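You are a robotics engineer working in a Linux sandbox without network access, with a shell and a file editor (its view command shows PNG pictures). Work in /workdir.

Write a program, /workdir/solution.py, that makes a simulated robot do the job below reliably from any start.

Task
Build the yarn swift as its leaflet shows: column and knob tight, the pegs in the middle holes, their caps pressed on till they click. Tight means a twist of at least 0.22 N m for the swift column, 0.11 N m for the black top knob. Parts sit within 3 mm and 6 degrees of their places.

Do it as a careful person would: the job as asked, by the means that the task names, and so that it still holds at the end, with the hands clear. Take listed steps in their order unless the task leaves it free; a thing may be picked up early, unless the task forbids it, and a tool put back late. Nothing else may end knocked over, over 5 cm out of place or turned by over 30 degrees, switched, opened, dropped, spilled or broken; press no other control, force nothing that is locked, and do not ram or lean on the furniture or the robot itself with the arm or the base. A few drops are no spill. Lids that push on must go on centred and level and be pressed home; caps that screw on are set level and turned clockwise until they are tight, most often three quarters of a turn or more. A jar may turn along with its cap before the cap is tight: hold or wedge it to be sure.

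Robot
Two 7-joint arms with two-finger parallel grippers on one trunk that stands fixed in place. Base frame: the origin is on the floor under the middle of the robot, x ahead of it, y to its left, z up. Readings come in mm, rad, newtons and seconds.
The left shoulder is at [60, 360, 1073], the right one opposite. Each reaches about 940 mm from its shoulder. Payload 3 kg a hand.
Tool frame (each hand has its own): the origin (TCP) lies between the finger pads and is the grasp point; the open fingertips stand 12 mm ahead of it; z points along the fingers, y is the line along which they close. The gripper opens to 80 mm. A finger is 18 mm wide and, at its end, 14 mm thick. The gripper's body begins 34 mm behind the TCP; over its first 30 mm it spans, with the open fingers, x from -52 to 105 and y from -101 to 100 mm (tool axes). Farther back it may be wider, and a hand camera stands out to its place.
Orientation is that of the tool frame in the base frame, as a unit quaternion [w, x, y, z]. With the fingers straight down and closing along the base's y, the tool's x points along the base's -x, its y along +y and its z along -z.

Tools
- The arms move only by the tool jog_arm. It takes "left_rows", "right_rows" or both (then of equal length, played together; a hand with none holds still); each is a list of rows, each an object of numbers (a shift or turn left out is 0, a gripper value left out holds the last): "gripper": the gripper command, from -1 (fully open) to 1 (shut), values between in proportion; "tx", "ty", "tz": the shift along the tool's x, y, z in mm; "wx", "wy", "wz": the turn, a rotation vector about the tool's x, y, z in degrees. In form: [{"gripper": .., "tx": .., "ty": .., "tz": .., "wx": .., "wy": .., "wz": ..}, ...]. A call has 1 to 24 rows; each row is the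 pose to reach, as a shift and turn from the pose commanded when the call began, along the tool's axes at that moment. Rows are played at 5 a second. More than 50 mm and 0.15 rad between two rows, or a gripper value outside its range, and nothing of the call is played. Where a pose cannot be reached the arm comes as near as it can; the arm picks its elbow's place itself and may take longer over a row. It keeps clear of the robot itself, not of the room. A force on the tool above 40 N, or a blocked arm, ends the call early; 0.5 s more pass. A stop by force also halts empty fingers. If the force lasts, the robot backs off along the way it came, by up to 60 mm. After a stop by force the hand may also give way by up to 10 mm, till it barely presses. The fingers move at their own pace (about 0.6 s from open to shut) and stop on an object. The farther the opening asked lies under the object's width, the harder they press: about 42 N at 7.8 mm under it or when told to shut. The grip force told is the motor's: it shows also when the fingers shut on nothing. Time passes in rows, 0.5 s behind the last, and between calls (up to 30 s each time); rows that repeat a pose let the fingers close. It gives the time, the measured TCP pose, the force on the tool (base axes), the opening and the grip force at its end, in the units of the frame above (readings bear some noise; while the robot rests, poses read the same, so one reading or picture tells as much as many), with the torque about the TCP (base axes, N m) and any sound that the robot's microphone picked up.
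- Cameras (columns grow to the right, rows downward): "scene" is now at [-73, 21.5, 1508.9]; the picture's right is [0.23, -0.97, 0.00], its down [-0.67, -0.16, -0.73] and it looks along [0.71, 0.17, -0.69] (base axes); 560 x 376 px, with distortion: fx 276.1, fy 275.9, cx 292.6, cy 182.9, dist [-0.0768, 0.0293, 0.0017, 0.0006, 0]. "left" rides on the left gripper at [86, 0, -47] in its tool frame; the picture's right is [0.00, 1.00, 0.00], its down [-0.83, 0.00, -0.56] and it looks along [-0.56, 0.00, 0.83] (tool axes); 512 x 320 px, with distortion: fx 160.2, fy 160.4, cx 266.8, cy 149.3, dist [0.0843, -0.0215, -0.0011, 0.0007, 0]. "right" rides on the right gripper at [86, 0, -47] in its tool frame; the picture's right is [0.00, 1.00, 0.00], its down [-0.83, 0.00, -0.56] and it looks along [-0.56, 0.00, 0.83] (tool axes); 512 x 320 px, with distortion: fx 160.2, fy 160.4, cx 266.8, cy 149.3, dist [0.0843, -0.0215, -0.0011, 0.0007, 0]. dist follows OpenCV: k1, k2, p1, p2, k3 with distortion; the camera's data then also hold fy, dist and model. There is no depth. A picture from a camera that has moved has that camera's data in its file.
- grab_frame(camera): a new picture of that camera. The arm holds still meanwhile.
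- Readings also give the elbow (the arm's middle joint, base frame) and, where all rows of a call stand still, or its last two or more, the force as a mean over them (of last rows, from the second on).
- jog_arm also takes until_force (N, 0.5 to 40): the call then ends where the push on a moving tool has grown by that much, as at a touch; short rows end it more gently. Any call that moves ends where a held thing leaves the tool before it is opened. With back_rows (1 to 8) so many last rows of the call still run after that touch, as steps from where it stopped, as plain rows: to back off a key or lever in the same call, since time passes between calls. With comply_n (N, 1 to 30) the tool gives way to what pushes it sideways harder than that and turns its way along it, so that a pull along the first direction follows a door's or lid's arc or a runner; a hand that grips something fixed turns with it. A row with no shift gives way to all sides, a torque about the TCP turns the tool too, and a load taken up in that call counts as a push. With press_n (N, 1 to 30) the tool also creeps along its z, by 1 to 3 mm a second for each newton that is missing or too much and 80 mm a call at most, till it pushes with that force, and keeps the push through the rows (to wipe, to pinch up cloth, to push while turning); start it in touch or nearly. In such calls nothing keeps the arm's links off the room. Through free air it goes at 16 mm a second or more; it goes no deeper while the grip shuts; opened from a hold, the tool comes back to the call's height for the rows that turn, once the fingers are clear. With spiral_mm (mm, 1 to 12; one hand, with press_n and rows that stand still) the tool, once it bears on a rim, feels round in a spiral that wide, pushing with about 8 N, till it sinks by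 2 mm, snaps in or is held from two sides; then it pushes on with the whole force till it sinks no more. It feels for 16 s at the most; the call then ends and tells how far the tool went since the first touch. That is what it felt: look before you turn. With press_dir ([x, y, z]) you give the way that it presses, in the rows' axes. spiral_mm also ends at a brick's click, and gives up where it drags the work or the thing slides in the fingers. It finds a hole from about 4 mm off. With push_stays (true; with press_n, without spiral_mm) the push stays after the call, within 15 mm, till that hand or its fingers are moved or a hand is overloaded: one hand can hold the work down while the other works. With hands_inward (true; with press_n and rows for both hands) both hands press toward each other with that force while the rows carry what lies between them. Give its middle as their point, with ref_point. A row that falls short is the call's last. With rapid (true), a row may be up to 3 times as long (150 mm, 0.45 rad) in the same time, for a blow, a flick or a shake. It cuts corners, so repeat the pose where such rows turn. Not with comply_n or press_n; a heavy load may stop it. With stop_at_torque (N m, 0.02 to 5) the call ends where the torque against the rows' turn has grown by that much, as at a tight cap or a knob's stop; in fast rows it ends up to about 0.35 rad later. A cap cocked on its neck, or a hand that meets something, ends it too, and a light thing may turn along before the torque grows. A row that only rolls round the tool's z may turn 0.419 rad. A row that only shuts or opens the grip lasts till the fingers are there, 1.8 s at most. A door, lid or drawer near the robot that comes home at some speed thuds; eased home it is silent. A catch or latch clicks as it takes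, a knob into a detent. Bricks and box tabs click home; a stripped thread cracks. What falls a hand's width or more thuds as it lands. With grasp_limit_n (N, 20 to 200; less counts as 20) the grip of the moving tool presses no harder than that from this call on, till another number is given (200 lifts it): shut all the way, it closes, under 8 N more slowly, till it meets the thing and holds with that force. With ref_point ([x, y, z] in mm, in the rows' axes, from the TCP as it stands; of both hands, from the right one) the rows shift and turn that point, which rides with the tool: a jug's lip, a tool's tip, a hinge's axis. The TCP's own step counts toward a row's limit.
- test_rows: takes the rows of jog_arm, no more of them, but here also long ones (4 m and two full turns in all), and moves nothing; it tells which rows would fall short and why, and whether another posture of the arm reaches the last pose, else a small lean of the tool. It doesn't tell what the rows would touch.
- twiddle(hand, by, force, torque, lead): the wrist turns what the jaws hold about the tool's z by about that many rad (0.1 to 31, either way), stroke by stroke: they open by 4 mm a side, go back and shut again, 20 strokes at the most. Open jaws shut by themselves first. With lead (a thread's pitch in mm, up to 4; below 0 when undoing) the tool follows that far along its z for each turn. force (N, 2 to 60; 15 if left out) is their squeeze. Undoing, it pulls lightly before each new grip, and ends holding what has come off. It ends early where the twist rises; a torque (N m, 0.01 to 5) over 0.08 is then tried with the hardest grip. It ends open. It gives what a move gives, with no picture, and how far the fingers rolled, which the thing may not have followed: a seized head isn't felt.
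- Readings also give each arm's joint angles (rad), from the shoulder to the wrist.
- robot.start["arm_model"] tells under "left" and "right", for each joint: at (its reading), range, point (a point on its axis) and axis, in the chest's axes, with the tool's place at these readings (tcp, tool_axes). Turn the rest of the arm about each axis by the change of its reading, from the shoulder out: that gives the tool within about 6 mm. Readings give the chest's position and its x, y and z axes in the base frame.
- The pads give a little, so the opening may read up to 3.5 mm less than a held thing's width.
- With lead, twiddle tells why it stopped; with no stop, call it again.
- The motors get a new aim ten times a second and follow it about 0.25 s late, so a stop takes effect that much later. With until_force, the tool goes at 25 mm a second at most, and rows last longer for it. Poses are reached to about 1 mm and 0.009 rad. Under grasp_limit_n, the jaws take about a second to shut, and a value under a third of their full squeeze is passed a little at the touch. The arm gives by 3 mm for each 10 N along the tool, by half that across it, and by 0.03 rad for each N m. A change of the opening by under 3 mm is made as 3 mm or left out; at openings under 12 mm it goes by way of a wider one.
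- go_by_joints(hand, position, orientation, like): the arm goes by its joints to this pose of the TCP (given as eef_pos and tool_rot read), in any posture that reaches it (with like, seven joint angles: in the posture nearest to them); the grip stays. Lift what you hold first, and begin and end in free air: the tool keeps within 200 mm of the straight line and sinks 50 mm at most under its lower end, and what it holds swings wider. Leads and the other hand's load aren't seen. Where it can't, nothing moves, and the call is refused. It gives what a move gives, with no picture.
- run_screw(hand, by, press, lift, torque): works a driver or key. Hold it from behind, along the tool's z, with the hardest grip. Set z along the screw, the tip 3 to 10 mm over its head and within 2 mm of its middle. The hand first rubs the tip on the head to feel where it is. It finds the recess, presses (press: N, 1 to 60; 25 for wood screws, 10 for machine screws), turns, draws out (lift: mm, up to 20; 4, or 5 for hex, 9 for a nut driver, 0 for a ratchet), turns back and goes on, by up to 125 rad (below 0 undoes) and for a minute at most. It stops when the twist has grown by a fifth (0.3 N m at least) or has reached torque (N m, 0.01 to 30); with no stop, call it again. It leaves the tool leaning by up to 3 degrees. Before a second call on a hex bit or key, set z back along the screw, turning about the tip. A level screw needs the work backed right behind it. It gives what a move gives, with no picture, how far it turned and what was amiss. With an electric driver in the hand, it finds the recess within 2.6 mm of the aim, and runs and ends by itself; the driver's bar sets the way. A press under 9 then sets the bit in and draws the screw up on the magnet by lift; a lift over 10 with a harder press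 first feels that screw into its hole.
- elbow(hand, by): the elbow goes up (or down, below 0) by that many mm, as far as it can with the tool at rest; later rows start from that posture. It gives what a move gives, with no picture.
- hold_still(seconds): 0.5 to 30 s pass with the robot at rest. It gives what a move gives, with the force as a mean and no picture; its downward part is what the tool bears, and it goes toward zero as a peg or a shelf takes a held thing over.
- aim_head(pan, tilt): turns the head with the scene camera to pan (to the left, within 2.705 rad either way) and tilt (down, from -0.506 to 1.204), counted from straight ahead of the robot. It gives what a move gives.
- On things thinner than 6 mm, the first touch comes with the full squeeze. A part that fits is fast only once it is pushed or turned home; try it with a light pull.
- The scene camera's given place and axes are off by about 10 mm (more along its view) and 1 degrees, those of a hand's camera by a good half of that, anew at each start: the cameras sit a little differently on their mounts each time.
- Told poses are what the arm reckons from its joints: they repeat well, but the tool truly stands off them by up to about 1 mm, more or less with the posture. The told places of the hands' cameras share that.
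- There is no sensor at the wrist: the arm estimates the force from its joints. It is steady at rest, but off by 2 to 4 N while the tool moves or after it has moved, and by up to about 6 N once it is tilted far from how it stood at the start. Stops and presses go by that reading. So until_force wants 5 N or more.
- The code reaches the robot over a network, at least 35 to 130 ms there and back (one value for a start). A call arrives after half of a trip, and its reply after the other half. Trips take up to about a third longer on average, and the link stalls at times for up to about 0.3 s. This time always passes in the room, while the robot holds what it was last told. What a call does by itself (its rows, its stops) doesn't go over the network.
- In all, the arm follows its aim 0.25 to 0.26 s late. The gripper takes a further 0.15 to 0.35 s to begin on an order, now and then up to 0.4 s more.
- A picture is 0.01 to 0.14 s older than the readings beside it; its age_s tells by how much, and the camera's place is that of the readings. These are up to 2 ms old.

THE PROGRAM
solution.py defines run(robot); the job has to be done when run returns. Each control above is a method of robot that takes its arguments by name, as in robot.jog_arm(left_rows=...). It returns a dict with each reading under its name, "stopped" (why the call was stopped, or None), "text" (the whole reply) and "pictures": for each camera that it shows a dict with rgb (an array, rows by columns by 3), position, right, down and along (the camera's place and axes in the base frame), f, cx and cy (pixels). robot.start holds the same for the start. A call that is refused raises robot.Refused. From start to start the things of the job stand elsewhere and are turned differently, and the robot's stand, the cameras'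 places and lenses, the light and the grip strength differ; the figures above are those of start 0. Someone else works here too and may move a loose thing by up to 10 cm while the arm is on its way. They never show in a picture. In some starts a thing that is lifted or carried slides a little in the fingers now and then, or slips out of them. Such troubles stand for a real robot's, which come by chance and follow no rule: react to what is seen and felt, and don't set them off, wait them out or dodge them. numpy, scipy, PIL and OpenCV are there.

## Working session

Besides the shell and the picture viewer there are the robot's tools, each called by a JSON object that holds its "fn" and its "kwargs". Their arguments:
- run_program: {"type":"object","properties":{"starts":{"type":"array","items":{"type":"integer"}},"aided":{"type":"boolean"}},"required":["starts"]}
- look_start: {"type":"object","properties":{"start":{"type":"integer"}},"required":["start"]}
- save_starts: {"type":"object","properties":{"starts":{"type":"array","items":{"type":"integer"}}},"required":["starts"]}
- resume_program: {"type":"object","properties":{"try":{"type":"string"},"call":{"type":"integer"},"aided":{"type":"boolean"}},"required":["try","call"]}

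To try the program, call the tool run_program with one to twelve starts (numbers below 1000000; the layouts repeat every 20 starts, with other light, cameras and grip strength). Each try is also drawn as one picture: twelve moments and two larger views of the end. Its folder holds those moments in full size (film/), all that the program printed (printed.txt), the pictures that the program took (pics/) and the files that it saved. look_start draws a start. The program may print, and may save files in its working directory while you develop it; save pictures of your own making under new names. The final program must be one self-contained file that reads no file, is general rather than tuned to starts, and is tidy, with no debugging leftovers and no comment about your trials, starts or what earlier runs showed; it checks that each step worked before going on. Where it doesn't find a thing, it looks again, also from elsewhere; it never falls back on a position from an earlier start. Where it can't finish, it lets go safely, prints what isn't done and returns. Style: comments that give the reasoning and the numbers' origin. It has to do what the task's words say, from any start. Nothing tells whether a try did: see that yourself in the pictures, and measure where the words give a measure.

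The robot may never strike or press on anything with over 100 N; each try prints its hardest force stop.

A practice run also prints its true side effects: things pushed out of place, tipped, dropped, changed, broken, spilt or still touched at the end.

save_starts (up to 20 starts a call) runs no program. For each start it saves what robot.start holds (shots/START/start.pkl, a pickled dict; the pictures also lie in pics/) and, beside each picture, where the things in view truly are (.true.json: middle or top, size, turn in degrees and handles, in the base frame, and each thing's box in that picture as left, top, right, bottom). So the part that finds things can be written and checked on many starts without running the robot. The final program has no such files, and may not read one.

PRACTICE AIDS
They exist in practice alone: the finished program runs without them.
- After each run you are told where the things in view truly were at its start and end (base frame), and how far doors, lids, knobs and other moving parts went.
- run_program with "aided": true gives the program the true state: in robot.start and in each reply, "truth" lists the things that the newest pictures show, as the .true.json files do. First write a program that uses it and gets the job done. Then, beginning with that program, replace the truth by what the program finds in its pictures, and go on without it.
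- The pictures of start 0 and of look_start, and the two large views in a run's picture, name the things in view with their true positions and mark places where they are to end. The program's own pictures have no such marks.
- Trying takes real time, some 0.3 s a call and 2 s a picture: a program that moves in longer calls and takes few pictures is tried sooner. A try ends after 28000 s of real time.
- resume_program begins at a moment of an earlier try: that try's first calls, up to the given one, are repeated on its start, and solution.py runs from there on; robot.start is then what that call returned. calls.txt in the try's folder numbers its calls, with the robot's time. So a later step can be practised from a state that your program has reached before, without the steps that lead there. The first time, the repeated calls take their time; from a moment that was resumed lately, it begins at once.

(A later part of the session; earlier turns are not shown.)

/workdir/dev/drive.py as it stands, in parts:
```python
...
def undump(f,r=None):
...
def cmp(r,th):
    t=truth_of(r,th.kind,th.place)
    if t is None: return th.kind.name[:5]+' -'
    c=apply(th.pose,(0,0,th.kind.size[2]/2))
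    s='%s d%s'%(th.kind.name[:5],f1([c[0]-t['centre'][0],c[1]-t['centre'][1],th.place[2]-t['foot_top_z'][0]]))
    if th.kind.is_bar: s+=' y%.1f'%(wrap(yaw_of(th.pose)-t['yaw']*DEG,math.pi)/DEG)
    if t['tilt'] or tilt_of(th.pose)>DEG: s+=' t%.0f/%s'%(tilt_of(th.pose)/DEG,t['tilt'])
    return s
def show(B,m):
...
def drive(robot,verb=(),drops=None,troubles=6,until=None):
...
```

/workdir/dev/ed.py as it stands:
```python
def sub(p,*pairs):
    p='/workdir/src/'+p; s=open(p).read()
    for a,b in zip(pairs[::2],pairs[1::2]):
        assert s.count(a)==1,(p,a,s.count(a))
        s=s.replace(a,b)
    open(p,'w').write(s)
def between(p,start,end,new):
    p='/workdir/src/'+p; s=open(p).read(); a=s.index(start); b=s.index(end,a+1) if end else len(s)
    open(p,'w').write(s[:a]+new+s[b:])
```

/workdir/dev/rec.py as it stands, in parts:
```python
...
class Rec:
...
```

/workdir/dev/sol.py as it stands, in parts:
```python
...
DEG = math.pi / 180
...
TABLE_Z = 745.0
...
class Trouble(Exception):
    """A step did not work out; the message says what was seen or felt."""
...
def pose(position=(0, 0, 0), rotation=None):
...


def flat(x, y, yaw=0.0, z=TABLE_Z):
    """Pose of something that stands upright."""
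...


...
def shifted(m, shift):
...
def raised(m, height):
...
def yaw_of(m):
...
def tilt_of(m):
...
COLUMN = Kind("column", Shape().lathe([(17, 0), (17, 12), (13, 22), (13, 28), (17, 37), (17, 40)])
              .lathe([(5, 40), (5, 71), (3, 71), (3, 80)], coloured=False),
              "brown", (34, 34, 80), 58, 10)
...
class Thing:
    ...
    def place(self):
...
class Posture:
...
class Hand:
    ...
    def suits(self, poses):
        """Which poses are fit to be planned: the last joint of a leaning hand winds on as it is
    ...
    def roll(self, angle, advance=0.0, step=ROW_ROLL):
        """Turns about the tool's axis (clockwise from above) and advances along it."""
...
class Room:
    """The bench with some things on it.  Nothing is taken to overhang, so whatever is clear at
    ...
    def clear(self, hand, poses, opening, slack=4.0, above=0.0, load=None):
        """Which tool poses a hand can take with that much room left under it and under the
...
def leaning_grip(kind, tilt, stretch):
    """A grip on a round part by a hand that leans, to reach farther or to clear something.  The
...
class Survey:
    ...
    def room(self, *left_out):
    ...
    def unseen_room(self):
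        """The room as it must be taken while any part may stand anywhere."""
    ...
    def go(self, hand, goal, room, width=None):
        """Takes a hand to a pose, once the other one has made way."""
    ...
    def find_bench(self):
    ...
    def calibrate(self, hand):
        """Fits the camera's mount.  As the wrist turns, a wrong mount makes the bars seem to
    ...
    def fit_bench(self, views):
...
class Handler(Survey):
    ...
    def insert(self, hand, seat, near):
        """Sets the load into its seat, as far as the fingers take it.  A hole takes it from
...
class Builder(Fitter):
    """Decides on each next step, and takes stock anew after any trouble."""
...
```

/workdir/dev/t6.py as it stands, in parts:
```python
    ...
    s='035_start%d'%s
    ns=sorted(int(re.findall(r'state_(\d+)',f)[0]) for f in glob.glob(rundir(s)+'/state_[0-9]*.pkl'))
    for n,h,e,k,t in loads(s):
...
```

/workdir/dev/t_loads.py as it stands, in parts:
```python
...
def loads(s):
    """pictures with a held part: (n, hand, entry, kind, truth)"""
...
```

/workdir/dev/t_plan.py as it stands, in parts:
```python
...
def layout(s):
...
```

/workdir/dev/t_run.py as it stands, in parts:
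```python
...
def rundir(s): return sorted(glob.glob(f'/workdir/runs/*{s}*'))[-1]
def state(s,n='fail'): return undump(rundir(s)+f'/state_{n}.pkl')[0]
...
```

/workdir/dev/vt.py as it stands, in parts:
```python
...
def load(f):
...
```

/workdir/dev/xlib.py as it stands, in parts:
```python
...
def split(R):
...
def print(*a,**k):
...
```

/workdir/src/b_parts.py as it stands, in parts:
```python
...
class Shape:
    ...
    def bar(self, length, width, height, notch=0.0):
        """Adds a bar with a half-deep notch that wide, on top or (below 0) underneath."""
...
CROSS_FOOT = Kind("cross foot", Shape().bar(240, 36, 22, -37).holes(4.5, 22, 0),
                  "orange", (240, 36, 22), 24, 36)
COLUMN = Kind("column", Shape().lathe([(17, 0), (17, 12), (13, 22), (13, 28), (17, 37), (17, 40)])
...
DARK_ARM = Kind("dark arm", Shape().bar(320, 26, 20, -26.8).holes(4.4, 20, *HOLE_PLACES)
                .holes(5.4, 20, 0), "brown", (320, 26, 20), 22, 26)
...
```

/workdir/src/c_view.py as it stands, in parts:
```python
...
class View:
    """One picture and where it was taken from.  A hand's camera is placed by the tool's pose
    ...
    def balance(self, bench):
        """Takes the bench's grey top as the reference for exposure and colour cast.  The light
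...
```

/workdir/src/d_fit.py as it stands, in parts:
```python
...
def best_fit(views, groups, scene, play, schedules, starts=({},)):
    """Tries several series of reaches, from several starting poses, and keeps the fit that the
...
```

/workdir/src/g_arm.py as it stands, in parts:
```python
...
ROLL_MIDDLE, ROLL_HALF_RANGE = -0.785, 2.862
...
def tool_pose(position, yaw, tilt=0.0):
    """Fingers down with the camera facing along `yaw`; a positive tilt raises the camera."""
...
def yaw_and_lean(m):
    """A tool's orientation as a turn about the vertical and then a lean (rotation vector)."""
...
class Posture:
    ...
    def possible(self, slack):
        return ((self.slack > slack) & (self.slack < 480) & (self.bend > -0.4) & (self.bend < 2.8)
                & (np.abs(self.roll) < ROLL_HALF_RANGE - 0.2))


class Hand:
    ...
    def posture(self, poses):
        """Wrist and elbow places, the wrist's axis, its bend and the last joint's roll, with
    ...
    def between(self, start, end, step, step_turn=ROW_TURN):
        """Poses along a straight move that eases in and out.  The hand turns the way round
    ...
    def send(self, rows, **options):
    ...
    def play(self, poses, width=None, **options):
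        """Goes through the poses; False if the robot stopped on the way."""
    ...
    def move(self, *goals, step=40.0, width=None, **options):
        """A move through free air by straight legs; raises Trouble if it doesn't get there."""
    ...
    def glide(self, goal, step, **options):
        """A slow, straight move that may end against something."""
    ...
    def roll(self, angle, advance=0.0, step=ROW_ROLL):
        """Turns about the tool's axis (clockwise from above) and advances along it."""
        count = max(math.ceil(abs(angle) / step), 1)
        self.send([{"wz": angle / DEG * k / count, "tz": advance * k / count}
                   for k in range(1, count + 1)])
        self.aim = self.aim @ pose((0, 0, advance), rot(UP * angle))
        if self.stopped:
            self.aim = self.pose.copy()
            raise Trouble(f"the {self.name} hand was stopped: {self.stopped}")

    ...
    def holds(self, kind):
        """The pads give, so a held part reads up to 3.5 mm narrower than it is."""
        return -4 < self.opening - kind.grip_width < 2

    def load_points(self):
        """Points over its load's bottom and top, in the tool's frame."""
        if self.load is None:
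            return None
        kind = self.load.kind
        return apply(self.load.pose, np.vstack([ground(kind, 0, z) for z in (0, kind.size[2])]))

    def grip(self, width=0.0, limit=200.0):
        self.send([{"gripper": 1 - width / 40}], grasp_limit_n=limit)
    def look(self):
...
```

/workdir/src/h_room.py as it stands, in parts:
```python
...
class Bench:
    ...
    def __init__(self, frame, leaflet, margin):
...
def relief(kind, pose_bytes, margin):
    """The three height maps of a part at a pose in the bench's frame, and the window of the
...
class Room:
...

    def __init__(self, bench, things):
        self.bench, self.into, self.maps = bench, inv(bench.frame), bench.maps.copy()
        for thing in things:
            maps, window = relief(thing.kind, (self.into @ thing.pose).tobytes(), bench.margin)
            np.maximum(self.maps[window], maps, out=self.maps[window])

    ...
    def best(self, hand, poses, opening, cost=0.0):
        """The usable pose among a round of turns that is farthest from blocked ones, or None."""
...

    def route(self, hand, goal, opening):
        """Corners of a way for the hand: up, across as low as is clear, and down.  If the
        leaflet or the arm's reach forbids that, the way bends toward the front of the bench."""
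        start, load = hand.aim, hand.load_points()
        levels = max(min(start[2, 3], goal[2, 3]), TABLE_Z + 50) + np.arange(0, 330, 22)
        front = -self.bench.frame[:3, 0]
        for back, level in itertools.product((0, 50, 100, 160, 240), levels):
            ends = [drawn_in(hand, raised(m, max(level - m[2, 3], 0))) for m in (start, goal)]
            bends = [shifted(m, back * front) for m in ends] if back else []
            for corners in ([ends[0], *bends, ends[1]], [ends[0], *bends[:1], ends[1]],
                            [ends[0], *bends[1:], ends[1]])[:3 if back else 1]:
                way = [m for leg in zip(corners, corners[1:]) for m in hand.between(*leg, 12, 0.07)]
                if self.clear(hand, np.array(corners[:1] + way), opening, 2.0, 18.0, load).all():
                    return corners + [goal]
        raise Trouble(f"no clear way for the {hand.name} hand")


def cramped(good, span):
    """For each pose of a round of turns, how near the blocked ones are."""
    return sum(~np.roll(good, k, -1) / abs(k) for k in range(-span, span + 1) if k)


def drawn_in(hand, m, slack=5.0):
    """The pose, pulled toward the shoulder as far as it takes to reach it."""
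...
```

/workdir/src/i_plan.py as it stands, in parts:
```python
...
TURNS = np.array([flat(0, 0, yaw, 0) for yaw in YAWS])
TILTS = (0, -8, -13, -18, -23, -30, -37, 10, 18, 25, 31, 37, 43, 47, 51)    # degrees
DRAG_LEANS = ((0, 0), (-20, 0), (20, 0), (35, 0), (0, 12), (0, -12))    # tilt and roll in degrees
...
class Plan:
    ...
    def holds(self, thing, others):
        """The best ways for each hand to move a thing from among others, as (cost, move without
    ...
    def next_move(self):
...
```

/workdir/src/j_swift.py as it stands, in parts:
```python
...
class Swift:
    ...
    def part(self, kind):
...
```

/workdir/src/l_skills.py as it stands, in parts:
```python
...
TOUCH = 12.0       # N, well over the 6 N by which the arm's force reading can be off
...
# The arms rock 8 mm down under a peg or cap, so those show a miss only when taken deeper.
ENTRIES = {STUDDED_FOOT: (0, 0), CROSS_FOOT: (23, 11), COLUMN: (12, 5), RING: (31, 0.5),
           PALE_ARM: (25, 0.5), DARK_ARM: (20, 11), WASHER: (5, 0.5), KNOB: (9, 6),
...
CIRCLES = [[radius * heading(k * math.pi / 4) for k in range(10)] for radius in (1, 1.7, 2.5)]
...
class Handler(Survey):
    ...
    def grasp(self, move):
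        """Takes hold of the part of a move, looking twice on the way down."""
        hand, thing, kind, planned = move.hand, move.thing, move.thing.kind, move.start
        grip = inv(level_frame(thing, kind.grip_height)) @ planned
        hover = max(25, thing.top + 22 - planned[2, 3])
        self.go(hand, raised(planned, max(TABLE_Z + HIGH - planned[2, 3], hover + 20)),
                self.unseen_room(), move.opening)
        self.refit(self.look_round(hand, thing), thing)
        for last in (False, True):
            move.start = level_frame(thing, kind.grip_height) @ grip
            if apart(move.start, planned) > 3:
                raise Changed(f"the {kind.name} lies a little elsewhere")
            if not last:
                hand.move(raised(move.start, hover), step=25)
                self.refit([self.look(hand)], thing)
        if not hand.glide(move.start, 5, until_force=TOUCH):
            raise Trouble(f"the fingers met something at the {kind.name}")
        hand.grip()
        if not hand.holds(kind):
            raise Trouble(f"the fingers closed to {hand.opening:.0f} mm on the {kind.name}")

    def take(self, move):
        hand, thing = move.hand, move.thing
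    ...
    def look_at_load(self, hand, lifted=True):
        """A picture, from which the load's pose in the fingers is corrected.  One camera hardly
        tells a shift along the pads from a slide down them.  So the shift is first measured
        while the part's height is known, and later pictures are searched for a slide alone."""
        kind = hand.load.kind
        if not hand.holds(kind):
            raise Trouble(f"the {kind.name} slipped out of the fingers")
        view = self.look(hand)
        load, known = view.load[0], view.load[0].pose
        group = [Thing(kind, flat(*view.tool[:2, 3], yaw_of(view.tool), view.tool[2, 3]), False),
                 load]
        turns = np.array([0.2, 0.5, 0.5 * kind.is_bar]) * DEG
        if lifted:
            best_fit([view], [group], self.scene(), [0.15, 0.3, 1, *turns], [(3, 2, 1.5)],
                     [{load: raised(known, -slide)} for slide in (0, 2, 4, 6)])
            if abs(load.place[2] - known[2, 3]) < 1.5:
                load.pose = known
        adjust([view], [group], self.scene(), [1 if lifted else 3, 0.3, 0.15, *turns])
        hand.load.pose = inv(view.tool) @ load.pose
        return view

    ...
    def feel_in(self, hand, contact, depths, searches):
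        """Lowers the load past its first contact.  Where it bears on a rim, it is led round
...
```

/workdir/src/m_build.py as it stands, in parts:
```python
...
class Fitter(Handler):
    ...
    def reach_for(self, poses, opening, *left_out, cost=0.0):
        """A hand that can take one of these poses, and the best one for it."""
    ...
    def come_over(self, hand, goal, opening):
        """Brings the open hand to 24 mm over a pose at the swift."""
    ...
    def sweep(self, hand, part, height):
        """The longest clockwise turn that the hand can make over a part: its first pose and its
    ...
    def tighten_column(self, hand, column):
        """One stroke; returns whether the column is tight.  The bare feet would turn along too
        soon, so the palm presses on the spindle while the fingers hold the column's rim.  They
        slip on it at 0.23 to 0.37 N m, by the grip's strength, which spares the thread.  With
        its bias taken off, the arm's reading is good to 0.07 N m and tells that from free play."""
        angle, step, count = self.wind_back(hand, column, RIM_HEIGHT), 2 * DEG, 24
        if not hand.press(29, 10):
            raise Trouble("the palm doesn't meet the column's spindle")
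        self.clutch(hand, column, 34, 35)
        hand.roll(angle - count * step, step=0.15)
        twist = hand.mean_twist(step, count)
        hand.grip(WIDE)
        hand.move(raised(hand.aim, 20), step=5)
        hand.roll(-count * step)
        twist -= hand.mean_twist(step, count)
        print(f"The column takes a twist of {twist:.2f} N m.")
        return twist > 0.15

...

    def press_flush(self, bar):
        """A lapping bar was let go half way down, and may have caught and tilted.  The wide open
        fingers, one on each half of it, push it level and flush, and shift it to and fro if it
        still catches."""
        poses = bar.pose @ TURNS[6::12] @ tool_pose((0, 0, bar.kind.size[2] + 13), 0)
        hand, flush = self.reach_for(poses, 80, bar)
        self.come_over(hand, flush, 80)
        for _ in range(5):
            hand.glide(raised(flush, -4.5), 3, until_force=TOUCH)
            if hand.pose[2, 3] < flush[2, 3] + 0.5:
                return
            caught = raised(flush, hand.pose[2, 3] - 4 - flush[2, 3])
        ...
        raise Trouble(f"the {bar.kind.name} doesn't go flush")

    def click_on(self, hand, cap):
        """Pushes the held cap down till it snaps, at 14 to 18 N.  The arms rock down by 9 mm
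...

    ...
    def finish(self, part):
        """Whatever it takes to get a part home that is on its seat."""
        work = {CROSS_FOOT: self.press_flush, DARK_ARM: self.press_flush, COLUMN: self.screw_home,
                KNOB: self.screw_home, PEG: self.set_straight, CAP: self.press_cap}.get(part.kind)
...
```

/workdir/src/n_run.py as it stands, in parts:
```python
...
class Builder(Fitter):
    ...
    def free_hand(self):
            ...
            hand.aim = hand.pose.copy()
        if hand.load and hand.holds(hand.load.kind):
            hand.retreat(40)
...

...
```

```bash
cd /workdir; cat > dev/t.py <<'E'
from ed import *
sub('g_arm.py','''        count = max(math.ceil(abs(angle) / step), 1)
        self.send([{"wz": angle / DEG * k / count, "tz": advance * k / count}
                   for k in range(1, count + 1)])
''','''        count = min(max(math.ceil(abs(angle) / step), 1), 24)
        self.send([{"wz": angle / DEG * k / count, "tz": advance * k / count}
                   for k in range(1, count + 1)])
''')
E
cd dev; python t.py; sh build.sh; cat build.sh; cd ..; cat > solution.py <<'E'
import sys
sys.path.insert(0,'/workdir/dev')
from drive import *
def run(robot):
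    r=Rec(robot); B=Builder(r); B.find_bench(); h=B.hands[1]
    V=B.calibrate(h); B.fit_bench(V); F=B.bench.frame
    print('bench',F[:3,3],yaw_of(F)/DEG,'lean',tilt_of(B.bench.leaflet.pose)/DEG)
    for y,z in ((-20,150),(10,110)):
        P=F@np.array([tool_pose((370,y,z),a*DEG) for a in (-90,90)])
        g=B.room().best(h,P,80)
        if g is None: print('unreachable'); continue
        B.go(h,g,B.room(),10)
        ok=h.glide(shifted(g,F[:3,0]*65),5,until_force=8)
        p=inv(F)@h.pose
        print(ok,p[:3,3],'yaw',yaw_and_lean(p)[0]/DEG,h.force,h.stopped,'slack',h.posture(h.pose).slack)
        h.glide(g,10)
E
```

```text
cd /workdir; cat src/*.py > dev/sol.py
```

{"fn": "run_program", "kwargs": {"starts": [111,104,119], "aided": true}}

```text
start 111: the program ran to its end; ended at 50 s after 27 calls; force stops 0; side effects: none; picture: runs/037_start111/film.png
truly, at the start (base frame, mm): studded swift foot middle [646.0, 179.0, 762.0], turned -122.0 degrees; cross foot middle [611.0, -28.0, 756.0], turned -47.0 degrees; white bearing ring middle [786.0, 57.0, 748.0], turned -150.0 degrees; brass washer middle [765.0, -2.0, 747.0], turned -57.0 degrees; pale swift arm middle [846.0, 211.0, 755.0], turned -48.0 degrees; dark swift arm middle [911.0, 268.0, 755.0], turned -53.0 degrees; skein peg middle [503.0, -1.0, 791.0], turned -137.0 degrees; skein peg middle [532.0, -31.0, 791.0], turned -137.0 degrees; skein peg middle [561.0, -62.0, 791.0], turned -137.0 degrees; skein peg middle [589.0, -93.0, 791.0], turned -137.0 degrees; swift column middle [725.0, -275.0, 785.0], turned 138.0 degrees; black top knob middle [667.0, -232.0, 757.0], turned -127.0 degrees; green peg cap middle [443.0, -48.0, 754.0], turned 149.0 degrees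; green peg cap middle [483.0, -108.0, 754.0], turned -108.0 degrees; green peg cap middle [693.0, 64.0, 754.0], turned -157.0 degrees; green peg cap middle [567.0, -170.0, 754.0], turned -128.0 degrees
truly, at the end (base frame, mm): studded swift foot middle [646.0, 179.0, 762.0], turned -122.0 degrees; cross foot middle [611.0, -28.0, 756.0], turned -47.0 degrees; white bearing ring middle [786.0, 57.0, 748.0], turned -150.0 degrees; brass washer middle [765.0, -2.0, 747.0], turned -57.0 degrees; pale swift arm middle [846.0, 211.0, 755.0], turned -48.0 degrees; dark swift arm middle [911.0, 268.0, 755.0], turned -53.0 degrees; skein peg middle [503.0, -1.0, 791.0], turned -137.0 degrees; skein peg middle [532.0, -31.0, 791.0], turned -137.0 degrees; skein peg middle [561.0, -62.0, 791.0], turned -137.0 degrees; skein peg middle [589.0, -93.0, 791.0], turned -137.0 degrees; swift column middle [725.0, -275.0, 785.0], turned 138.0 degrees; black top knob middle [667.0, -232.0, 757.0], turned -127.0 degrees; green peg cap middle [443.0, -48.0, 754.0], turned 149.0 degrees; green peg cap middle [483.0, -108.0, 754.0], turned -108.0 degrees; green peg cap middle [693.0, 64.0, 754.0], turned -157.0 degrees; green peg cap middle [567.0, -170.0, 754.0], turned -128.0 degrees

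start 104: the program ran to its end; ended at 51 s after 27 calls; force stops 0; side effects: none; picture: runs/037_start104/film.png
truly, at the start (base frame, mm): studded swift foot middle [631.0, 14.0, 762.0], turned 176.0 degrees; cross foot middle [477.0, -51.0, 756.0], turned -43.0 degrees; white bearing ring middle [768.0, 234.0, 748.0], turned 56.0 degrees; brass washer middle [814.0, 205.0, 747.0], turned 65.0 degrees; pale swift arm middle [718.0, 131.0, 755.0], turned -45.0 degrees; dark swift arm middle [760.0, 173.0, 755.0], turned -45.0 degrees; skein peg middle [369.0, -48.0, 791.0], turned -137.0 degrees; skein peg middle [398.0, -79.0, 791.0], turned -137.0 degrees; skein peg middle [426.0, -110.0, 791.0], turned -137.0 degrees; skein peg middle [455.0, -141.0, 791.0], turned -137.0 degrees; swift column middle [413.0, -178.0, 785.0], turned 9.0 degrees; black top knob middle [465.0, -229.0, 757.0], turned 62.0 degrees; green peg cap middle [289.0, -112.0, 754.0], turned 61.0 degrees; green peg cap middle [338.0, -156.0, 754.0], turned 154.0 degrees; green peg cap middle [498.0, -315.0, 754.0], turned 59.0 degrees; green peg cap middle [581.0, -184.0, 754.0], turned -105.0 degrees
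truly, at the end (base frame, mm): studded swift foot middle [631.0, 14.0, 762.0], turned 176.0 degrees; cross foot middle [477.0, -51.0, 756.0], turned -43.0 degrees; white bearing ring middle [768.0, 234.0, 748.0], turned 56.0 degrees; brass washer middle [814.0, 205.0, 747.0], turned 65.0 degrees; pale swift arm middle [718.0, 131.0, 755.0], turned -45.0 degrees; dark swift arm middle [760.0, 173.0, 755.0], turned -45.0 degrees; skein peg middle [369.0, -48.0, 791.0], turned -137.0 degrees; skein peg middle [398.0, -79.0, 791.0], turned -137.0 degrees; skein peg middle [426.0, -110.0, 791.0], turned -137.0 degrees; skein peg middle [455.0, -141.0, 791.0], turned -137.0 degrees; swift column middle [413.0, -178.0, 785.0], turned 9.0 degrees; black top knob middle [465.0, -229.0, 757.0], turned 62.0 degrees; green peg cap middle [289.0, -112.0, 754.0], turned 61.0 degrees; green peg cap middle [338.0, -156.0, 754.0], turned 154.0 degrees; green peg cap middle [498.0, -315.0, 754.0], turned 59.0 degrees; green peg cap middle [581.0, -184.0, 754.0], turned -105.0 degrees

start 119: the program ran to its end; ended at 52 s after 27 calls; force stops 0; side effects: none; picture: runs/037_start119/film.png
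truly, at the start (base frame, mm): studded swift foot middle [581.0, 241.0, 762.0], turned -80.0 degrees; cross foot middle [600.0, 80.0, 756.0], turned -1.0 degrees; white bearing ring middle [687.0, 142.0, 748.0], turned 165.0 degrees; brass washer middle [509.0, 293.0, 747.0], turned 59.0 degrees; pale swift arm middle [613.0, 399.0, 755.0], turned 3.0 degrees; dark swift arm middle [716.0, 488.0, 755.0], turned -8.0 degrees; skein peg middle [528.0, -16.0, 791.0], turned -86.0 degrees; skein peg middle [570.0, -13.0, 791.0], turned -86.0 degrees; skein peg middle [612.0, -10.0, 791.0], turned -86.0 degrees; skein peg middle [654.0, -6.0, 791.0], turned -86.0 degrees; swift column middle [855.0, -49.0, 785.0], turned -2.0 degrees; black top knob middle [788.0, -68.0, 757.0], turned -92.0 degrees; green peg cap middle [448.0, 220.0, 754.0], turned -57.0 degrees; green peg cap middle [563.0, -82.0, 754.0], turned -55.0 degrees; green peg cap middle [727.0, 13.0, 754.0], turned -152.0 degrees; green peg cap middle [731.0, -35.0, 754.0], turned -100.0 degrees
truly, at the end (base frame, mm): studded swift foot middle [581.0, 241.0, 762.0], turned -80.0 degrees; cross foot middle [600.0, 80.0, 756.0], turned -1.0 degrees; white bearing ring middle [687.0, 142.0, 748.0], turned 165.0 degrees; brass washer middle [509.0, 293.0, 747.0], turned 59.0 degrees; pale swift arm middle [613.0, 399.0, 755.0], turned 3.0 degrees; dark swift arm middle [716.0, 488.0, 755.0], turned -8.0 degrees; skein peg middle [528.0, -16.0, 791.0], turned -86.0 degrees; skein peg middle [570.0, -13.0, 791.0], turned -86.0 degrees; skein peg middle [612.0, -10.0, 791.0], turned -86.0 degrees; skein peg middle [654.0, -6.0, 791.0], turned -86.0 degrees; swift column middle [855.0, -49.0, 785.0],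 turned -2.0 degrees; black top knob middle [788.0, -68.0, 757.0], turned -92.0 degrees; green peg cap middle [448.0, 220.0, 754.0], turned -57.0 degrees; green peg cap middle [563.0, -82.0, 754.0], turned -55.0 degrees; green peg cap middle [727.0, 13.0, 754.0], turned -152.0 degrees; green peg cap middle [731.0, -35.0, 754.0], turned -100.0 degrees
```

```bash
cd /workdir; tail -n 5 runs/037_*/out.txt | cut -c1-300
```

```text
==> runs/037_start104/out.txt <==
bench [205.03 -97.1  745.  ] -45.31296580648123 lean 12.514499492182257
False [406.47 -20.22 150.1 ] yaw 90.23531721536332 [ 0.1  2.2 -1.7] stopped in row 10: TOUCH;  slack 387.4747804092399
False [406.73   9.9  109.8 ] yaw 89.72425247194757 [-0.7  2.3 -0.5] stopped in row 11: TOUCH;  slack 370.27848173374383

==> runs/037_start111/out.txt <==
bench [346.49 -28.44 745.  ] -45.03263948270105 lean 11.996608012264328
False [404.74 -20.8  149.8 ] yaw 89.69941635822774 [-3.3  1.4  3.6] stopped in row 10: TOUCH;  slack 247.74662457804112
False [405.07  10.24 110.6 ] yaw 90.21064724615562 [-2.4  2.   1.2] stopped in row 10: TOUCH;  slack 225.33757651872668

==> runs/037_start119/out.txt <==
bench [ 414.09 -124.87  745.  ] -0.1519064937877272 lean 12.610551355058934
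False [405.56 -19.15 150.1 ] yaw 89.82774453237944 [-0.4 -0.3  1.1] stopped in row 9: TOUCH;  slack 18.322420871351596
False [406.78  11.85 106.9 ] yaw 88.69325256404268 [-5.8 -1.5  2.5] stopped in row 10: TOUCH;  slack 13.980893401810363
```

```bash
cd /workdir; cat > dev/t.py <<'E'
from t_plan import *
import sol
Posture.possible=lambda s,slack:(s.slack>slack)
for s in (11,19,8):
  B,hands,fixed,T=layout(s); F=inv(B.frame); col=[t for t in T if t.kind is COLUMN][0]; print('layout',s)
  for bench in (B,B.tight):
   room=Room(bench,[])
   for hand in hands:
    for tilt in (0,10,18,25,31,37,43,47,51,60,-8,-13,-18,-23,-30,-37,-43,-50,-56):
      for st in (1,):
        P=col.pose@np.array([flat(0,0,y*DEG,0) for y in range(0,360,3)])@leaning_grip(COLUMN,tilt*DEG,st)
        g=room.clear(hand,P,18,0.0)
        if g.any():
            Y=[int(round(yaw_and_lean(F@p)[0]/DEG)) for p in P[g]]; p=hand.posture(P[g])
            print(' ',bench.margin,hand.name,tilt,len(Y),min(Y),max(Y),'bend %.2f..%.2f roll %.2f..%.2f'%(p.bend.min(),p.bend.max(),p.roll.min(),p.roll.max()),hand.suits(P[g]).sum())
E
cd dev; OMP_NUM_THREADS=1 python t.py | cut -c1-200
```

```text
layout 11
  2.0 right 47 1 -141 -141 bend -0.59..-0.59 roll -2.46..-2.46 0
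  2.0 right 51 3 -144 -138 bend -0.69..-0.68 roll -2.46..-2.41 1
  2.0 right 60 5 -147 -135 bend -0.90..-0.88 roll -2.44..-2.38 4
  2.0 right -43 1 39 39 bend -0.49..-0.49 roll 0.65..0.65 1
  0.0 right 47 4 -144 -135 bend -0.59..-0.59 roll -2.49..-2.41 1
  0.0 right 51 5 -147 -135 bend -0.69..-0.68 roll -2.49..-2.40 2
  0.0 right 60 7 -150 -132 bend -0.90..-0.87 roll -2.46..-2.37 5
  0.0 right -37 1 42 42 bend -0.34..-0.34 roll 0.61..0.61 1
  0.0 right -43 4 36 45 bend -0.49..-0.49 roll 0.61..0.71 4
layout 19
  2.0 right 37 1 -140 -140 bend 0.28..0.28 roll 3.08..3.08 0
  2.0 right 43 4 -146 -137 bend 0.15..0.27 roll 2.68..2.82 0
  2.0 right 47 5 -149 -137 bend 0.12..0.27 roll 2.39..3.05 0
  2.0 right 51 7 -152 -134 bend -0.34..0.37 roll -1.95..2.64 3
  2.0 right 60 7 -155 -134 bend -0.45..-0.41 roll -2.24..-1.53 7
  2.0 right -37 3 34 40 bend 0.21..0.28 roll -0.06..0.15 3
  2.0 right -43 4 34 43 bend 0.15..0.27 roll -0.46..-0.32 4
  0.0 right 37 4 -146 -137 bend 0.21..0.32 roll -3.10..3.08 0
  0.0 right 43 6 -149 -134 bend 0.09..0.31 roll -2.96..2.82 0
  0.0 right 47 7 -152 -134 bend -0.17..0.32 roll -1.61..3.05 0
  0.0 right 51 8 -152 -131 bend -0.38..0.37 roll -1.95..2.64 4
  0.0 right 60 9 -158 -131 bend -0.48..-0.41 roll -2.34..-1.53 9
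  0.0 right -30 2 37 40 bend 0.39..0.42 roll 0.17..0.26 2
  0.0 right -37 4 34 43 bend 0.21..0.32 roll -0.14..0.15 4
  0.0 right -43 6 31 46 bend 0.09..0.31 roll -0.50..0.18 6
layout 8
  2.0 left 47 1 -151 -151 bend 0.47..0.47 roll -1.29..-1.29 1
  2.0 left 51 4 -154 -145 bend 0.37..0.57 roll -1.19..-1.10 4
  2.0 left 60 6 -157 -142 bend -0.31..0.61 roll -0.82..2.93 6
  2.0 right 47 1 -151 -151 bend -0.60..-0.60 roll -2.58..-2.58 0
  2.0 right 51 5 -154 -142 bend -0.70..-0.69 roll -2.57..-2.45 0
  2.0 right 60 12 -157 -124 bend -0.92..-0.88 roll -2.53..-2.35 8
  2.0 right -30 3 41 47 bend -0.20..-0.17 roll 0.28..0.55 3
  2.0 right -37 6 35 50 bend -0.37..-0.35 roll 0.45..0.73 6
  2.0 right -43 7 32 50 bend -0.51..-0.50 roll 0.54..0.75 7
  0.0 left 47 3 -154 -148 bend 0.41..0.54 roll -1.34..-1.25 3
  0.0 left 51 5 -157 -145 bend 0.32..0.57 roll -1.22..-1.10 5
  0.0 left 60 6 -157 -142 bend -0.31..0.61 roll -0.82..2.93 6
  0.0 right 47 4 -154 -145 bend -0.61..-0.60 roll -2.63..-2.50 0
  0.0 right 51 10 -157 -130 bend -0.71..-0.69 roll -2.62..-2.37 3
  0.0 right 60 14 -160 -121 bend -0.92..-0.88 roll -2.57..-2.34 9
  0.0 right -23 3 41 47 bend 0.06..0.10 roll 1.18..1.47 3
  0.0 right -30 5 38 50 bend -0.22..-0.16 roll 0.12..0.66 5
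  0.0 right -37 8 32 53 bend -0.38..-0.35 roll 0.38..0.78 8
  0.0 right -43 10 29 56 bend -0.51..-0.50 roll 0.49..0.81 10
```

```bash
cd /workdir; grep -B22 -A26 "#199 TROUBLE" runs/036_start176/out.txt | cut -c1-200; cat > dev/t.py <<'E'
from t_run import *
B=undump(rundir('036_start176')+'/trouble_199.pkl')[0]
h=B.busy; F=inv(B.bench.frame)
print(h.name,'aim',(F@h.aim)[:3,3],yaw_and_lean(F@h.aim),'pose',(F@h.pose)[:3,3],yaw_and_lean(F@h.pose),h.force,h.stopped, h.elbow,h.posture(h.pose))
E
cd dev; OMP_NUM_THREADS=1 python t.py | cut -c1-1300
```

```text
   load cross d[0.6 -0.6 0.1] y-0.0 in hand [1.3 0.1 23.3] 0.72*0.80/123
   swift studd d[-0.0 -0.3 0.2] y-0.3 0.58*0.72/104 
   load cross d[-0.1 0.2 0.6] y0.5 in hand [1.8 0.1 23.1] 0.80*0.74/122
   swift studd d[0.1 -0.2 0.3] y-0.3 0.59*0.74/184 
   aim error (tool xy) [-0.5 -0.0] tilts 0 0 seat tilt 0.0
     glide z 43.6 lag -0.3 F[0.1 -1.7 1.3] op 35.8 
     glide z 41.4 lag 0.0 F[1.0 -1.1 1.7] op 35.8 
     glide z 39.2 lag 0.3 F[0.9 -1.5 2.1] op 35.8 
   feel_in True searches 0
     glide z 35.1 lag 0.7 F[0.9 -0.3 2.6] op 35.8 
#169 t=328 finish cross foot
     glide z 35.0 lag 4.2 F[-3.2 1.2 10.7] op 80.0 
   swift cross d[0.8 -0.2 0.3] y0.2 0.60*0.66/100 
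#176 t=337 r mount column t0 264,97>135,300
   refit colum d[-0.6 1.8 0.0] 0.51*0.78/112
   refit colum d[-0.7 1.8 0.0] 0.56*0.77/131
   load colum d[-0.6 1.4 -0.0] in hand [0.4 0.3 58.0] 0.60*0.78/97
   load colum d[-0.7 0.3 13.8] t0/1 in hand [0.7 -0.3 62.8] 0.32*0.65/92
   swift studd d[-1.4 1.0 0.3] y-0.1 0.77*0.75/84 cross d[-0.7 0.7 0.5] y0.6 0.65*0.71/66 
   load colum d[-0.4 1.1 13.9] t0/1 in hand [1.2 -0.4 62.8] 0.42*0.65/97
   swift studd d[-1.1 1.0 0.5] y-0.1 0.79*0.77/131 cross d[-0.5 0.8 0.7] y0.6 0.68*0.73/139 
   aim error (tool xy) [-0.6 -0.5] tilts 1 0 seat tilt 0.0
#199 TROUBLE Trouble('the right hand fell short by 3 mm') @ ['make', 'mount', 'insert', 'feel_in', 'move']
Trouble: the right hand fell short by 3 mm.
     glide z 131.9 lag -10.0 F[-1.4 -0.3 -4.1] op 8.8 
   load colum d[0.2 0.8 11.9] t0/1 in hand [1.1 -0.4 62.8] 0.29*0.66/99
     glide z 74.5 lag 0.0 F[-1.1 -1.2 -0.3] op 8.8 stopped in row 7:
   #225 stock; missing [] | tilted: []
#225 t=414 r mount column t0 264,97>133,299
   refit colum d[-0.6 1.1 0.0] 0.53*0.77/111
   refit colum d[-1.0 1.2 0.0] 0.57*0.77/129
   load colum d[-0.9 1.1 0.0] in hand [-0.7 0.3 58.5] 0.56*0.75/94
   load colum d[-0.7 1.0 0.3] in hand [-0.8 0.2 58.5] 0.72*0.71/94
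   swift studd d[-0.9 1.1 0.1] y0.3 0.78*0.75/84 cross d[-1.2 0.9 0.1] y-0.1 0.62*0.71/66 
   load colum d[-0.4 1.2 0.2] in hand [-0.8 0.1 58.5] 0.68*0.72/95
   swift studd d[-0.8 0.9 0.4] y0.2 0.78*0.79/131 cross d[-1.1 0.7 0.5] y-0.2 0.66*0.73/140 
   aim error (tool xy) [-0.6 -0.1] tilts 0 0 seat tilt 0.0
     glide z 90.9 lag 0.5 F[0.1 0.3 0.3] op 9.2 
     glide z 88.3 lag 0.4 F[-0.7 -0.5 -0.1] op 9.2 
     glide z 85.5 lag 0.1 F[-0.8 -0.4 0.2] op 9.2 
   feel_in True searches 0
     glide z 85.5 lag -0.4 F[-0.8 -0.4 0.2] op 9.2 
     glide z 85.5 lag 2.1 F[-2.0 -1.4 4.0] op 9.2 
#249 t=462 finish column
   swift studd d[-0.9 1.1 -0.0] y0.2 0.80*0.78/53 cross d[-1.2 1.0 0.1] y-0.2 0.65*0.70/74 colum d[-0.4 1.0 -0.0] 0.67*0.76/143 
     glide z 84.1 lag 2.4 F[-1.7 -0.7 3.5] op 9.4 
   swift studd d[-1.1 1.0 -0.0] y0.2 0.80*0.79/52 cross d[-1.5 0.9 0.1] y-0.2 0.66*0.70/74 colum d[-0.7 1.1 0.0] 0.69*0.76/143 
     glide z 83.7 lag 2.9 F[-2.7 -2.0 5.9] op 9.4 
   swift studd d[-0.9 1.0 0.1] y0.3 0.79*0.79/53 cross d[-1.2 0.9 0.2] y0.8 0.64*0.72/75 colum d[-0.6 1.3 0.2] 0.71*0.77/143 
right aim [134.35 300.83 101.9 ] (-2.355786448640438, array([-0., -0.,  0.])) pose [134.35 300.83 101.9 ] (-2.355786448640438, array([-0., -0.,  0.])) [-4.2 -2.2 17.6] None [ 355.  -314.  1205.2] Posture(wrist=array([ 575.24,  -22.97, 1053.59]), elbow=array([ 290.16, -209.45, 1249.15]), wrist_axis=array([-0.55,  0.84, -0.  ]), slack=np.float64(103.41366804480788), bend=array(0.84), roll=np.float64(-2.5591701842859704))
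```

```bash
cd /workdir; cat dev/t_loads.py; grep -h "   load" runs/036_*/out.txt | awk '{print $2, $NF}' | sed 's/\*/ /; s/\// /' | sort | awk '{n[$1]++; v[$1]=v[$1]" "$2} END{for(k in v){split(v[k],a," "); print k,n[k],"min",a[1],a[2],a[3],"med",a[int(n[k]/2)]}}'
```

```text
from t_run import *
def loads(s):
    """pictures with a held part: (n, hand, entry, kind, truth)"""
    for e in entries(s):
        n,c,d,last=e
        if c=='scene' or last[c+'_grip_force']<10: continue
        h=H(c).read(last)
        for t in d.get('truth') or []:
            k=KN.get(t['name'].split()[0])
            if k and k is not RACK and abs(h.opening-k.grip_width+1)<3 and math.dist(t['centre'],h.pose[:3,3])<32 and np.hypot(*(t['centre']-h.pose[:3,3])[:2])<14: yield n,h,e,k,t; break
if __name__=='__main__':
  for s in sys.argv[1:]:
    out=[];pk=None;pn=0
    for n,h,e,k,t in loads(s):
        q=apply(inv(h.pose),t['centre']); dz=q[2]-(k.grip_height-(t['size'][2]/2))
        if k is not pk or n-pn>12: out.append('|'+k.name.split()[-1][:3]+k.name[0]+'#%d'%n)
        pk,pn=k,n; odd=abs(q[0])>1.6 or abs(dz)>1.6 or t['tilt']>1
        out.append('(%.0f,%.0f,t%d)'%(q[0],dz,t['tilt']) if odd else '.')
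    print(s,'gf',e[3][e[1]+'_grip_force'],''.join(out))
studd 25 min 0.66 0.67 0.67 med 0.72
cross 36 min 0.64 0.66 0.70 med 0.75
dark 4 min 0.56 0.58 0.61 med 0.58
white 2 min 0.75 0.79  med 0.75
pale 4 min 0.70 0.72 0.73 med 0.72
colum 40 min 0.29 0.32 0.42 med 0.63
black 12 min 0.42 0.44 0.47 med 0.57
green 27 min 0.33 0.34 0.35 med 0.46
brass 16 min 0.67 0.68 0.72 med 0.77
```

```bash
cd /workdir; cat > dev/t.py <<'E'
from t_loads import *
import re,collections
res=collections.defaultdict(list); t0=time.time()
for s in [d.split('/')[-1] for d in sorted(glob.glob('/workdir/runs/036_*'))]:
    S=sorted(int(re.findall(r'state_(\d+)',f)[0]) for f in glob.glob(rundir(s)+'/state_*.pkl'))
    for n,h,e,k,t in loads(s):
        if t['tilt']>2 or t['foot_top_z'][0]<760: continue
        B=state(s,max(x for x in S if x<n)); h.mount=B.hands[HANDS.index(h.name)].mount
        true=flat(*t['centre'][:2],t['yaw']*DEG,t['foot_top_z'][0]); true=shifted(true,h.pose[:3,1]*(h.pose[:3,1]@(h.pose[:3,3]-true[:3,3]))*(1,1,0))
        for fake in (0,4,11,18):
            if fake>k.size[2]+10-k.grip_height: continue
            h.load=Thing(k,inv(h.pose)@raised(true,fake))
            view=View(e[2]['pictures'][h.name],h).balance(B.bench); ld=view.load[0]; known=ld.pose
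            group=[Thing(k,flat(*view.tool[:2,3],yaw_of(view.tool),view.tool[2,3]),False),ld]
            turns=np.array([0.2,0.5,0.5*k.is_bar])*DEG
            scene=[x for x in B.scene() if x.kind is not k]
            best_fit([view],[group],scene,[0.15,0.3,1,*turns],[(3,2,1.5)],[{ld:raised(known,-sl)} for sl in np.arange(0,k.size[2]+12-k.grip_height,2)])
            res[k.name,fake].append(ld.place[2]-true[2,3])
for k,v in sorted(res.items()): print(k,len(v),np.round(np.percentile(v,[0,5,50,95,100]),1),(np.abs(v)>2).sum())
print(time.time()-t0)
E
cd dev; OMP_NUM_THREADS=1 timeout 550 python t.py | cut -c1-200
```

```text
('black knob', 0) 5 [0.1 0.1 0.9 2.  2.1] 1
('black knob', 4) 5 [-0.9 -0.7  1.   2.   2.1] 1
('black knob', 11) 5 [-1.  -0.8  0.2  2.1  2.3] 1
('brass washer', 0) 8 [-0.1 -0.1  0.4  1.3  1.3] 0
('column', 0) 22 [-1.2 -0.5  0.   0.9  1.1] 0
('column', 4) 22 [-1.5 -1.2  0.   1.6  2.6] 1
('column', 11) 22 [-1.2 -1.2  0.1  1.1  1.4] 0
('column', 18) 22 [-1.5 -1.2  0.   1.2  1.7] 0
('cross foot', 0) 23 [-0.2  0.2  0.8  1.6  1.7] 0
('cross foot', 4) 23 [-0.3  0.1  0.8  1.8  1.9] 0
('dark arm', 0) 2 [1.2 1.2 1.5 1.9 1.9] 0
('dark arm', 4) 2 [2.1 2.1 2.1 2.1 2.1] 2
('green cap', 0) 13 [-0.7 -0.6 -0.1  0.9  0.9] 0
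('green cap', 4) 13 [-0.7 -0.6  0.1  0.9  0.9] 0
('green cap', 11) 13 [-0.8 -0.6  0.   1.   1. ] 0
('pale arm', 0) 2 [1.5 1.5 1.6 1.6 1.6] 0
('pale arm', 4) 2 [1.9 1.9 2.  2.  2. ] 1
('pale arm', 11) 2 [1.6 1.6 1.6 1.6 1.6] 0
('studded foot', 0) 12 [0.  0.1 0.6 1.3 1.3] 0
('studded foot', 4) 12 [0.  0.1 0.8 1.4 1.4] 0
('studded foot', 11) 12 [-0.3 -0.1  0.8  1.4  1.4] 0
('white ring', 0) 1 [-0.6 -0.6 -0.6 -0.6 -0.6] 0
36.1806218624115
```

```bash
cd /workdir; cat > dev/t.py <<'E'
from ed import *
sub('g_arm.py','count = min(max(math.ceil(abs(angle) / step), 1), 24)','count = max(math.ceil(abs(angle) / step), 1)',
'''        return ((self.slack > slack) & (self.slack < 480) & (self.bend > -0.4) & (self.bend < 2.8)
                & (np.abs(self.roll) < ROLL_HALF_RANGE - 0.2))''',
'''        """Whether the joints keep within their ranges, which for the bend is -0.58 to 3.12."""
        return ((self.slack > slack) & (self.slack < 480) & (self.bend > -0.52) & (self.bend < 2.8)
                & (np.abs(self.roll) < ROLL_HALF_RANGE - 0.2))''',
'''        return -4 < self.opening - kind.grip_width < 2
''','''        return -4 < self.opening - kind.grip_width < 2

    def keeps_load(self):
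        """Whether the load is still there, if only by its thinnest end, which is 6 wide."""
        return self.load is not None and 3 < self.opening < self.load.kind.grip_width + 6

    def check_load(self):
        if not self.keeps_load():
            raise Trouble(f"the {self.load.kind.name} slipped out of the fingers")
''')
sub('i_plan.py','TILTS = (0, -8, -13, -18, -23, -30, -37, 10,','TILTS = (0, -8, -13, -18, -23, -30, -37, -43, 10,')
sub('h_room.py','''    def __init__(self, bench, things):
        self.bench, self.into, self.maps = bench, inv(bench.frame), bench.maps.copy()
        for thing in things:
            maps, window = relief(thing.kind, (self.into @ thing.pose).tobytes(), bench.margin)
''','''    def __init__(self, bench, things, berth=0.0):
        self.bench, self.things = bench, things
        self.into, self.maps = inv(bench.frame), bench.maps.copy()
        for thing in things:
            maps, window = relief(thing.kind, (self.into @ thing.pose).tobytes(),
                                  bench.margin + berth)
''')
between('h_room.py','    def route(self','\n\ndef cramped','''    def route(self, hand, goal, opening):
        """Corners of a way for the hand: up, across as low as is clear, and down.  The arm strays
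        a little at speed, so whatever stands within 20 mm of the way is passed over.  If the
        leaflet or the arm's reach forbids a straight way, it bends toward the front of the
        bench; so it does, without the margin, to get into a tight corner."""
        start, load = hand.aim, hand.load_points()
        levels = max(min(start[2, 3], goal[2, 3]), TABLE_Z + 50) + np.arange(0, 330, 22)
        front = -self.bench.frame[:3, 0]
        for bench, backs in ((self.bench, (0, 50, 100, 160, 240)), (self.bench.tight, (100, 50))):
            room = Room(bench, self.things, 20.0)
            for back, level in itertools.product(backs, levels):
                ends = [drawn_in(hand, raised(m, max(level - m[2, 3], 0))) for m in (start, goal)]
                bends = [shifted(m, back * front) for m in ends]
                for used in (bends, bends[:1], bends[1:]) if back else [[]]:
                    corners = [ends[0], *used, ends[1]]
                    way = [m for leg in zip(corners, corners[1:])
                           for m in hand.between(*leg, 12, 0.07)]
                    if room.clear(hand, np.array(ends[:1] + way), opening, 2.0, 18.0, load).all():
                        return corners + [goal]
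        raise Trouble(f"no clear way for the {hand.name} hand")
''')
sub('l_skills.py','''        if not hand.holds(kind):
            raise Trouble(f"the {kind.name} slipped out of the fingers")
        view = self.look(hand)
''','''        hand.check_load()
        view = self.look(hand)
''','''            best_fit([view], [group], self.scene(), [0.15, 0.3, 1, *turns], [(3, 2, 1.5)],
                     [{load: raised(known, -slide)} for slide in (0, 2, 4, 6)])
''','''            slides = np.arange(0, max(load.top + 12 - view.tool[2, 3], 1), 2)
            best_fit([view], [group], self.scene(), [0.15, 0.3, 1, *turns], [(3, 2, 1.5)],
                     [{load: raised(known, -slide)} for slide in slides])
''','''            if not hand.holds(kind):
                raise Trouble(f"the {kind.name} slipped out of the fingers")
            if down and''','''            hand.check_load()
            if down and''','CROSS_FOOT: (23, 11)','CROSS_FOOT: (23, 9.5)')
sub('b_parts.py','"orange", (240, 36, 22), 24, 36)','"orange", (240, 36, 22), 25, 36)')
sub('n_run.py','if hand.load and hand.holds(hand.load.kind):','if hand.keeps_load():')
sub('m_build.py','step=0.15)','step=0.2)')
between('m_build.py','    def press_flush','    def click_on','''    def presses_flush(self, bar):
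        """The wide open fingers, one on each half of a bar, push it level and down, and shift it
        to and fro if it catches.  Returns whether it got flush."""
        poses = bar.pose @ TURNS[6::12] @ tool_pose((0, 0, bar.kind.size[2] + 13), 0)
        hand, flush = self.reach_for(poses, 80, bar)
        self.come_over(hand, flush, 80)
        for _ in range(4):
            hand.glide(raised(flush, -4.5), 3, until_force=TOUCH)
            if hand.pose[2, 3] < flush[2, 3] + 0.5:
                return True
            caught = raised(flush, hand.pose[2, 3] - 4 - flush[2, 3])
            hand.play([caught @ pose((0, y, 0)) for y in (0, 2, 2, -2, -2, 0, 0)])
        return False

    def lower_anew(self, bar):
        """A bar that has rolled onto one edge of the notch only wedges under a push.  The fingers
        shut on what stands out of it, which levels it, lift it free and let it down again."""
        poses = bar.pose @ TURNS[::12] @ tool_pose((0, 0, bar.kind.size[2] + 13), 0)
        opening = bar.kind.grip_width + 16
        hand, low = self.reach_for(poses, opening, bar)
        self.come_over(hand, low, opening)
        hand.glide(low, 5, until_force=TOUCH)
        hand.grip()
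        hand.move(raised(low, 7), step=3)
        self.feel_in(hand, raised(low, 5), [2.5, 5], CIRCLES)
        hand.grip(opening)

    def lap_home(self, bar):
        """A lapping bar is let go half way down, and may catch there."""
        for _ in range(3):
            if self.presses_flush(bar):
                return
            self.lower_anew(bar)
        raise Trouble(f"the {bar.kind.name} doesn't go flush")

''')
sub('m_build.py','''        work = {CROSS_FOOT: self.press_flush, DARK_ARM: self.press_flush, COLUMN: self.screw_home,''','''        work = {CROSS_FOOT: self.lap_home, DARK_ARM: self.lap_home, COLUMN: self.screw_home,''')
E
cd dev; python t.py; sh build.sh; python lint.py; cat > t.py <<'E'
from t_run import *
B=undump(rundir('036_start171')+'/trouble_217.pkl')[0]
m=B.move; h=m.hand; F=inv(B.bench.frame); t0=time.time()
for g in B.unseen_room().route(h,raised(m.start,77),m.opening): print((F@g)[:3,3])
print(time.time()-t0)
m=B.next_move(); print(show(B.bench,m),m.opening)
for g in B.unseen_room().route(h,raised(m.start,77),m.opening): print((F@g)[:3,3])
B=undump(rundir('036_start162')+'/state_327.pkl')[0]; h=B.hands[0]; F=inv(B.bench.frame)
st,a=B.sweep(h,B.swift.part(COLUMN),52); print(B.busy.name,(F@h.aim)[:3,3])
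for g in B.room().route(h,raised(st,24),44): print((F@g)[:3,3])
E
OMP_NUM_THREADS=1 python t.py
```

```text
undefined ['self']
unused []
unused methods []
unknown attrs set()
[ 320.98 -303.56  294.79]
[334.75  85.28 179.  ]
[434.75  85.28 179.  ]
[434.75  85.28 135.  ]
2.050257682800293
r carry column t43 442,91>290,249 24.0
[ 320.98 -303.56  294.79]
[434.48  85.05 179.  ]
[434.48  85.05 135.  ]
right [-184.29  658.49  294.55]
[-184.29  658.49  294.55]
[197.02 379.15 141.94]
[197.02 379.15  97.94]
```

```bash
cd /workdir; cat > dev/t.py <<'E'
from ed import *
sub('m_build.py','''        hand.move(raised(low, 7), step=3)
        self.feel_in(hand, raised(low, 5), [2.5, 5], CIRCLES)
        hand.grip(opening)
''','''        if hand.holds(bar.kind):
            hand.move(raised(low, 7), step=3)
            self.feel_in(hand, raised(low, 5), [2.5, 5], CIRCLES)
        hand.grip(opening)
''')
E
cd dev; python t.py; sh build.sh; cd ..; cat > solution.py <<'E'
import sys
sys.path.insert(0,'/workdir/dev')
from drive import drive
def run(robot): drive(robot, verb=('fit','feel','elbow'))
E
df -h /workdir | tail -1; du -sh runs
```

```text
/dev/vda        252G  6.7G   75G   9% /
4.9G	runs
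```

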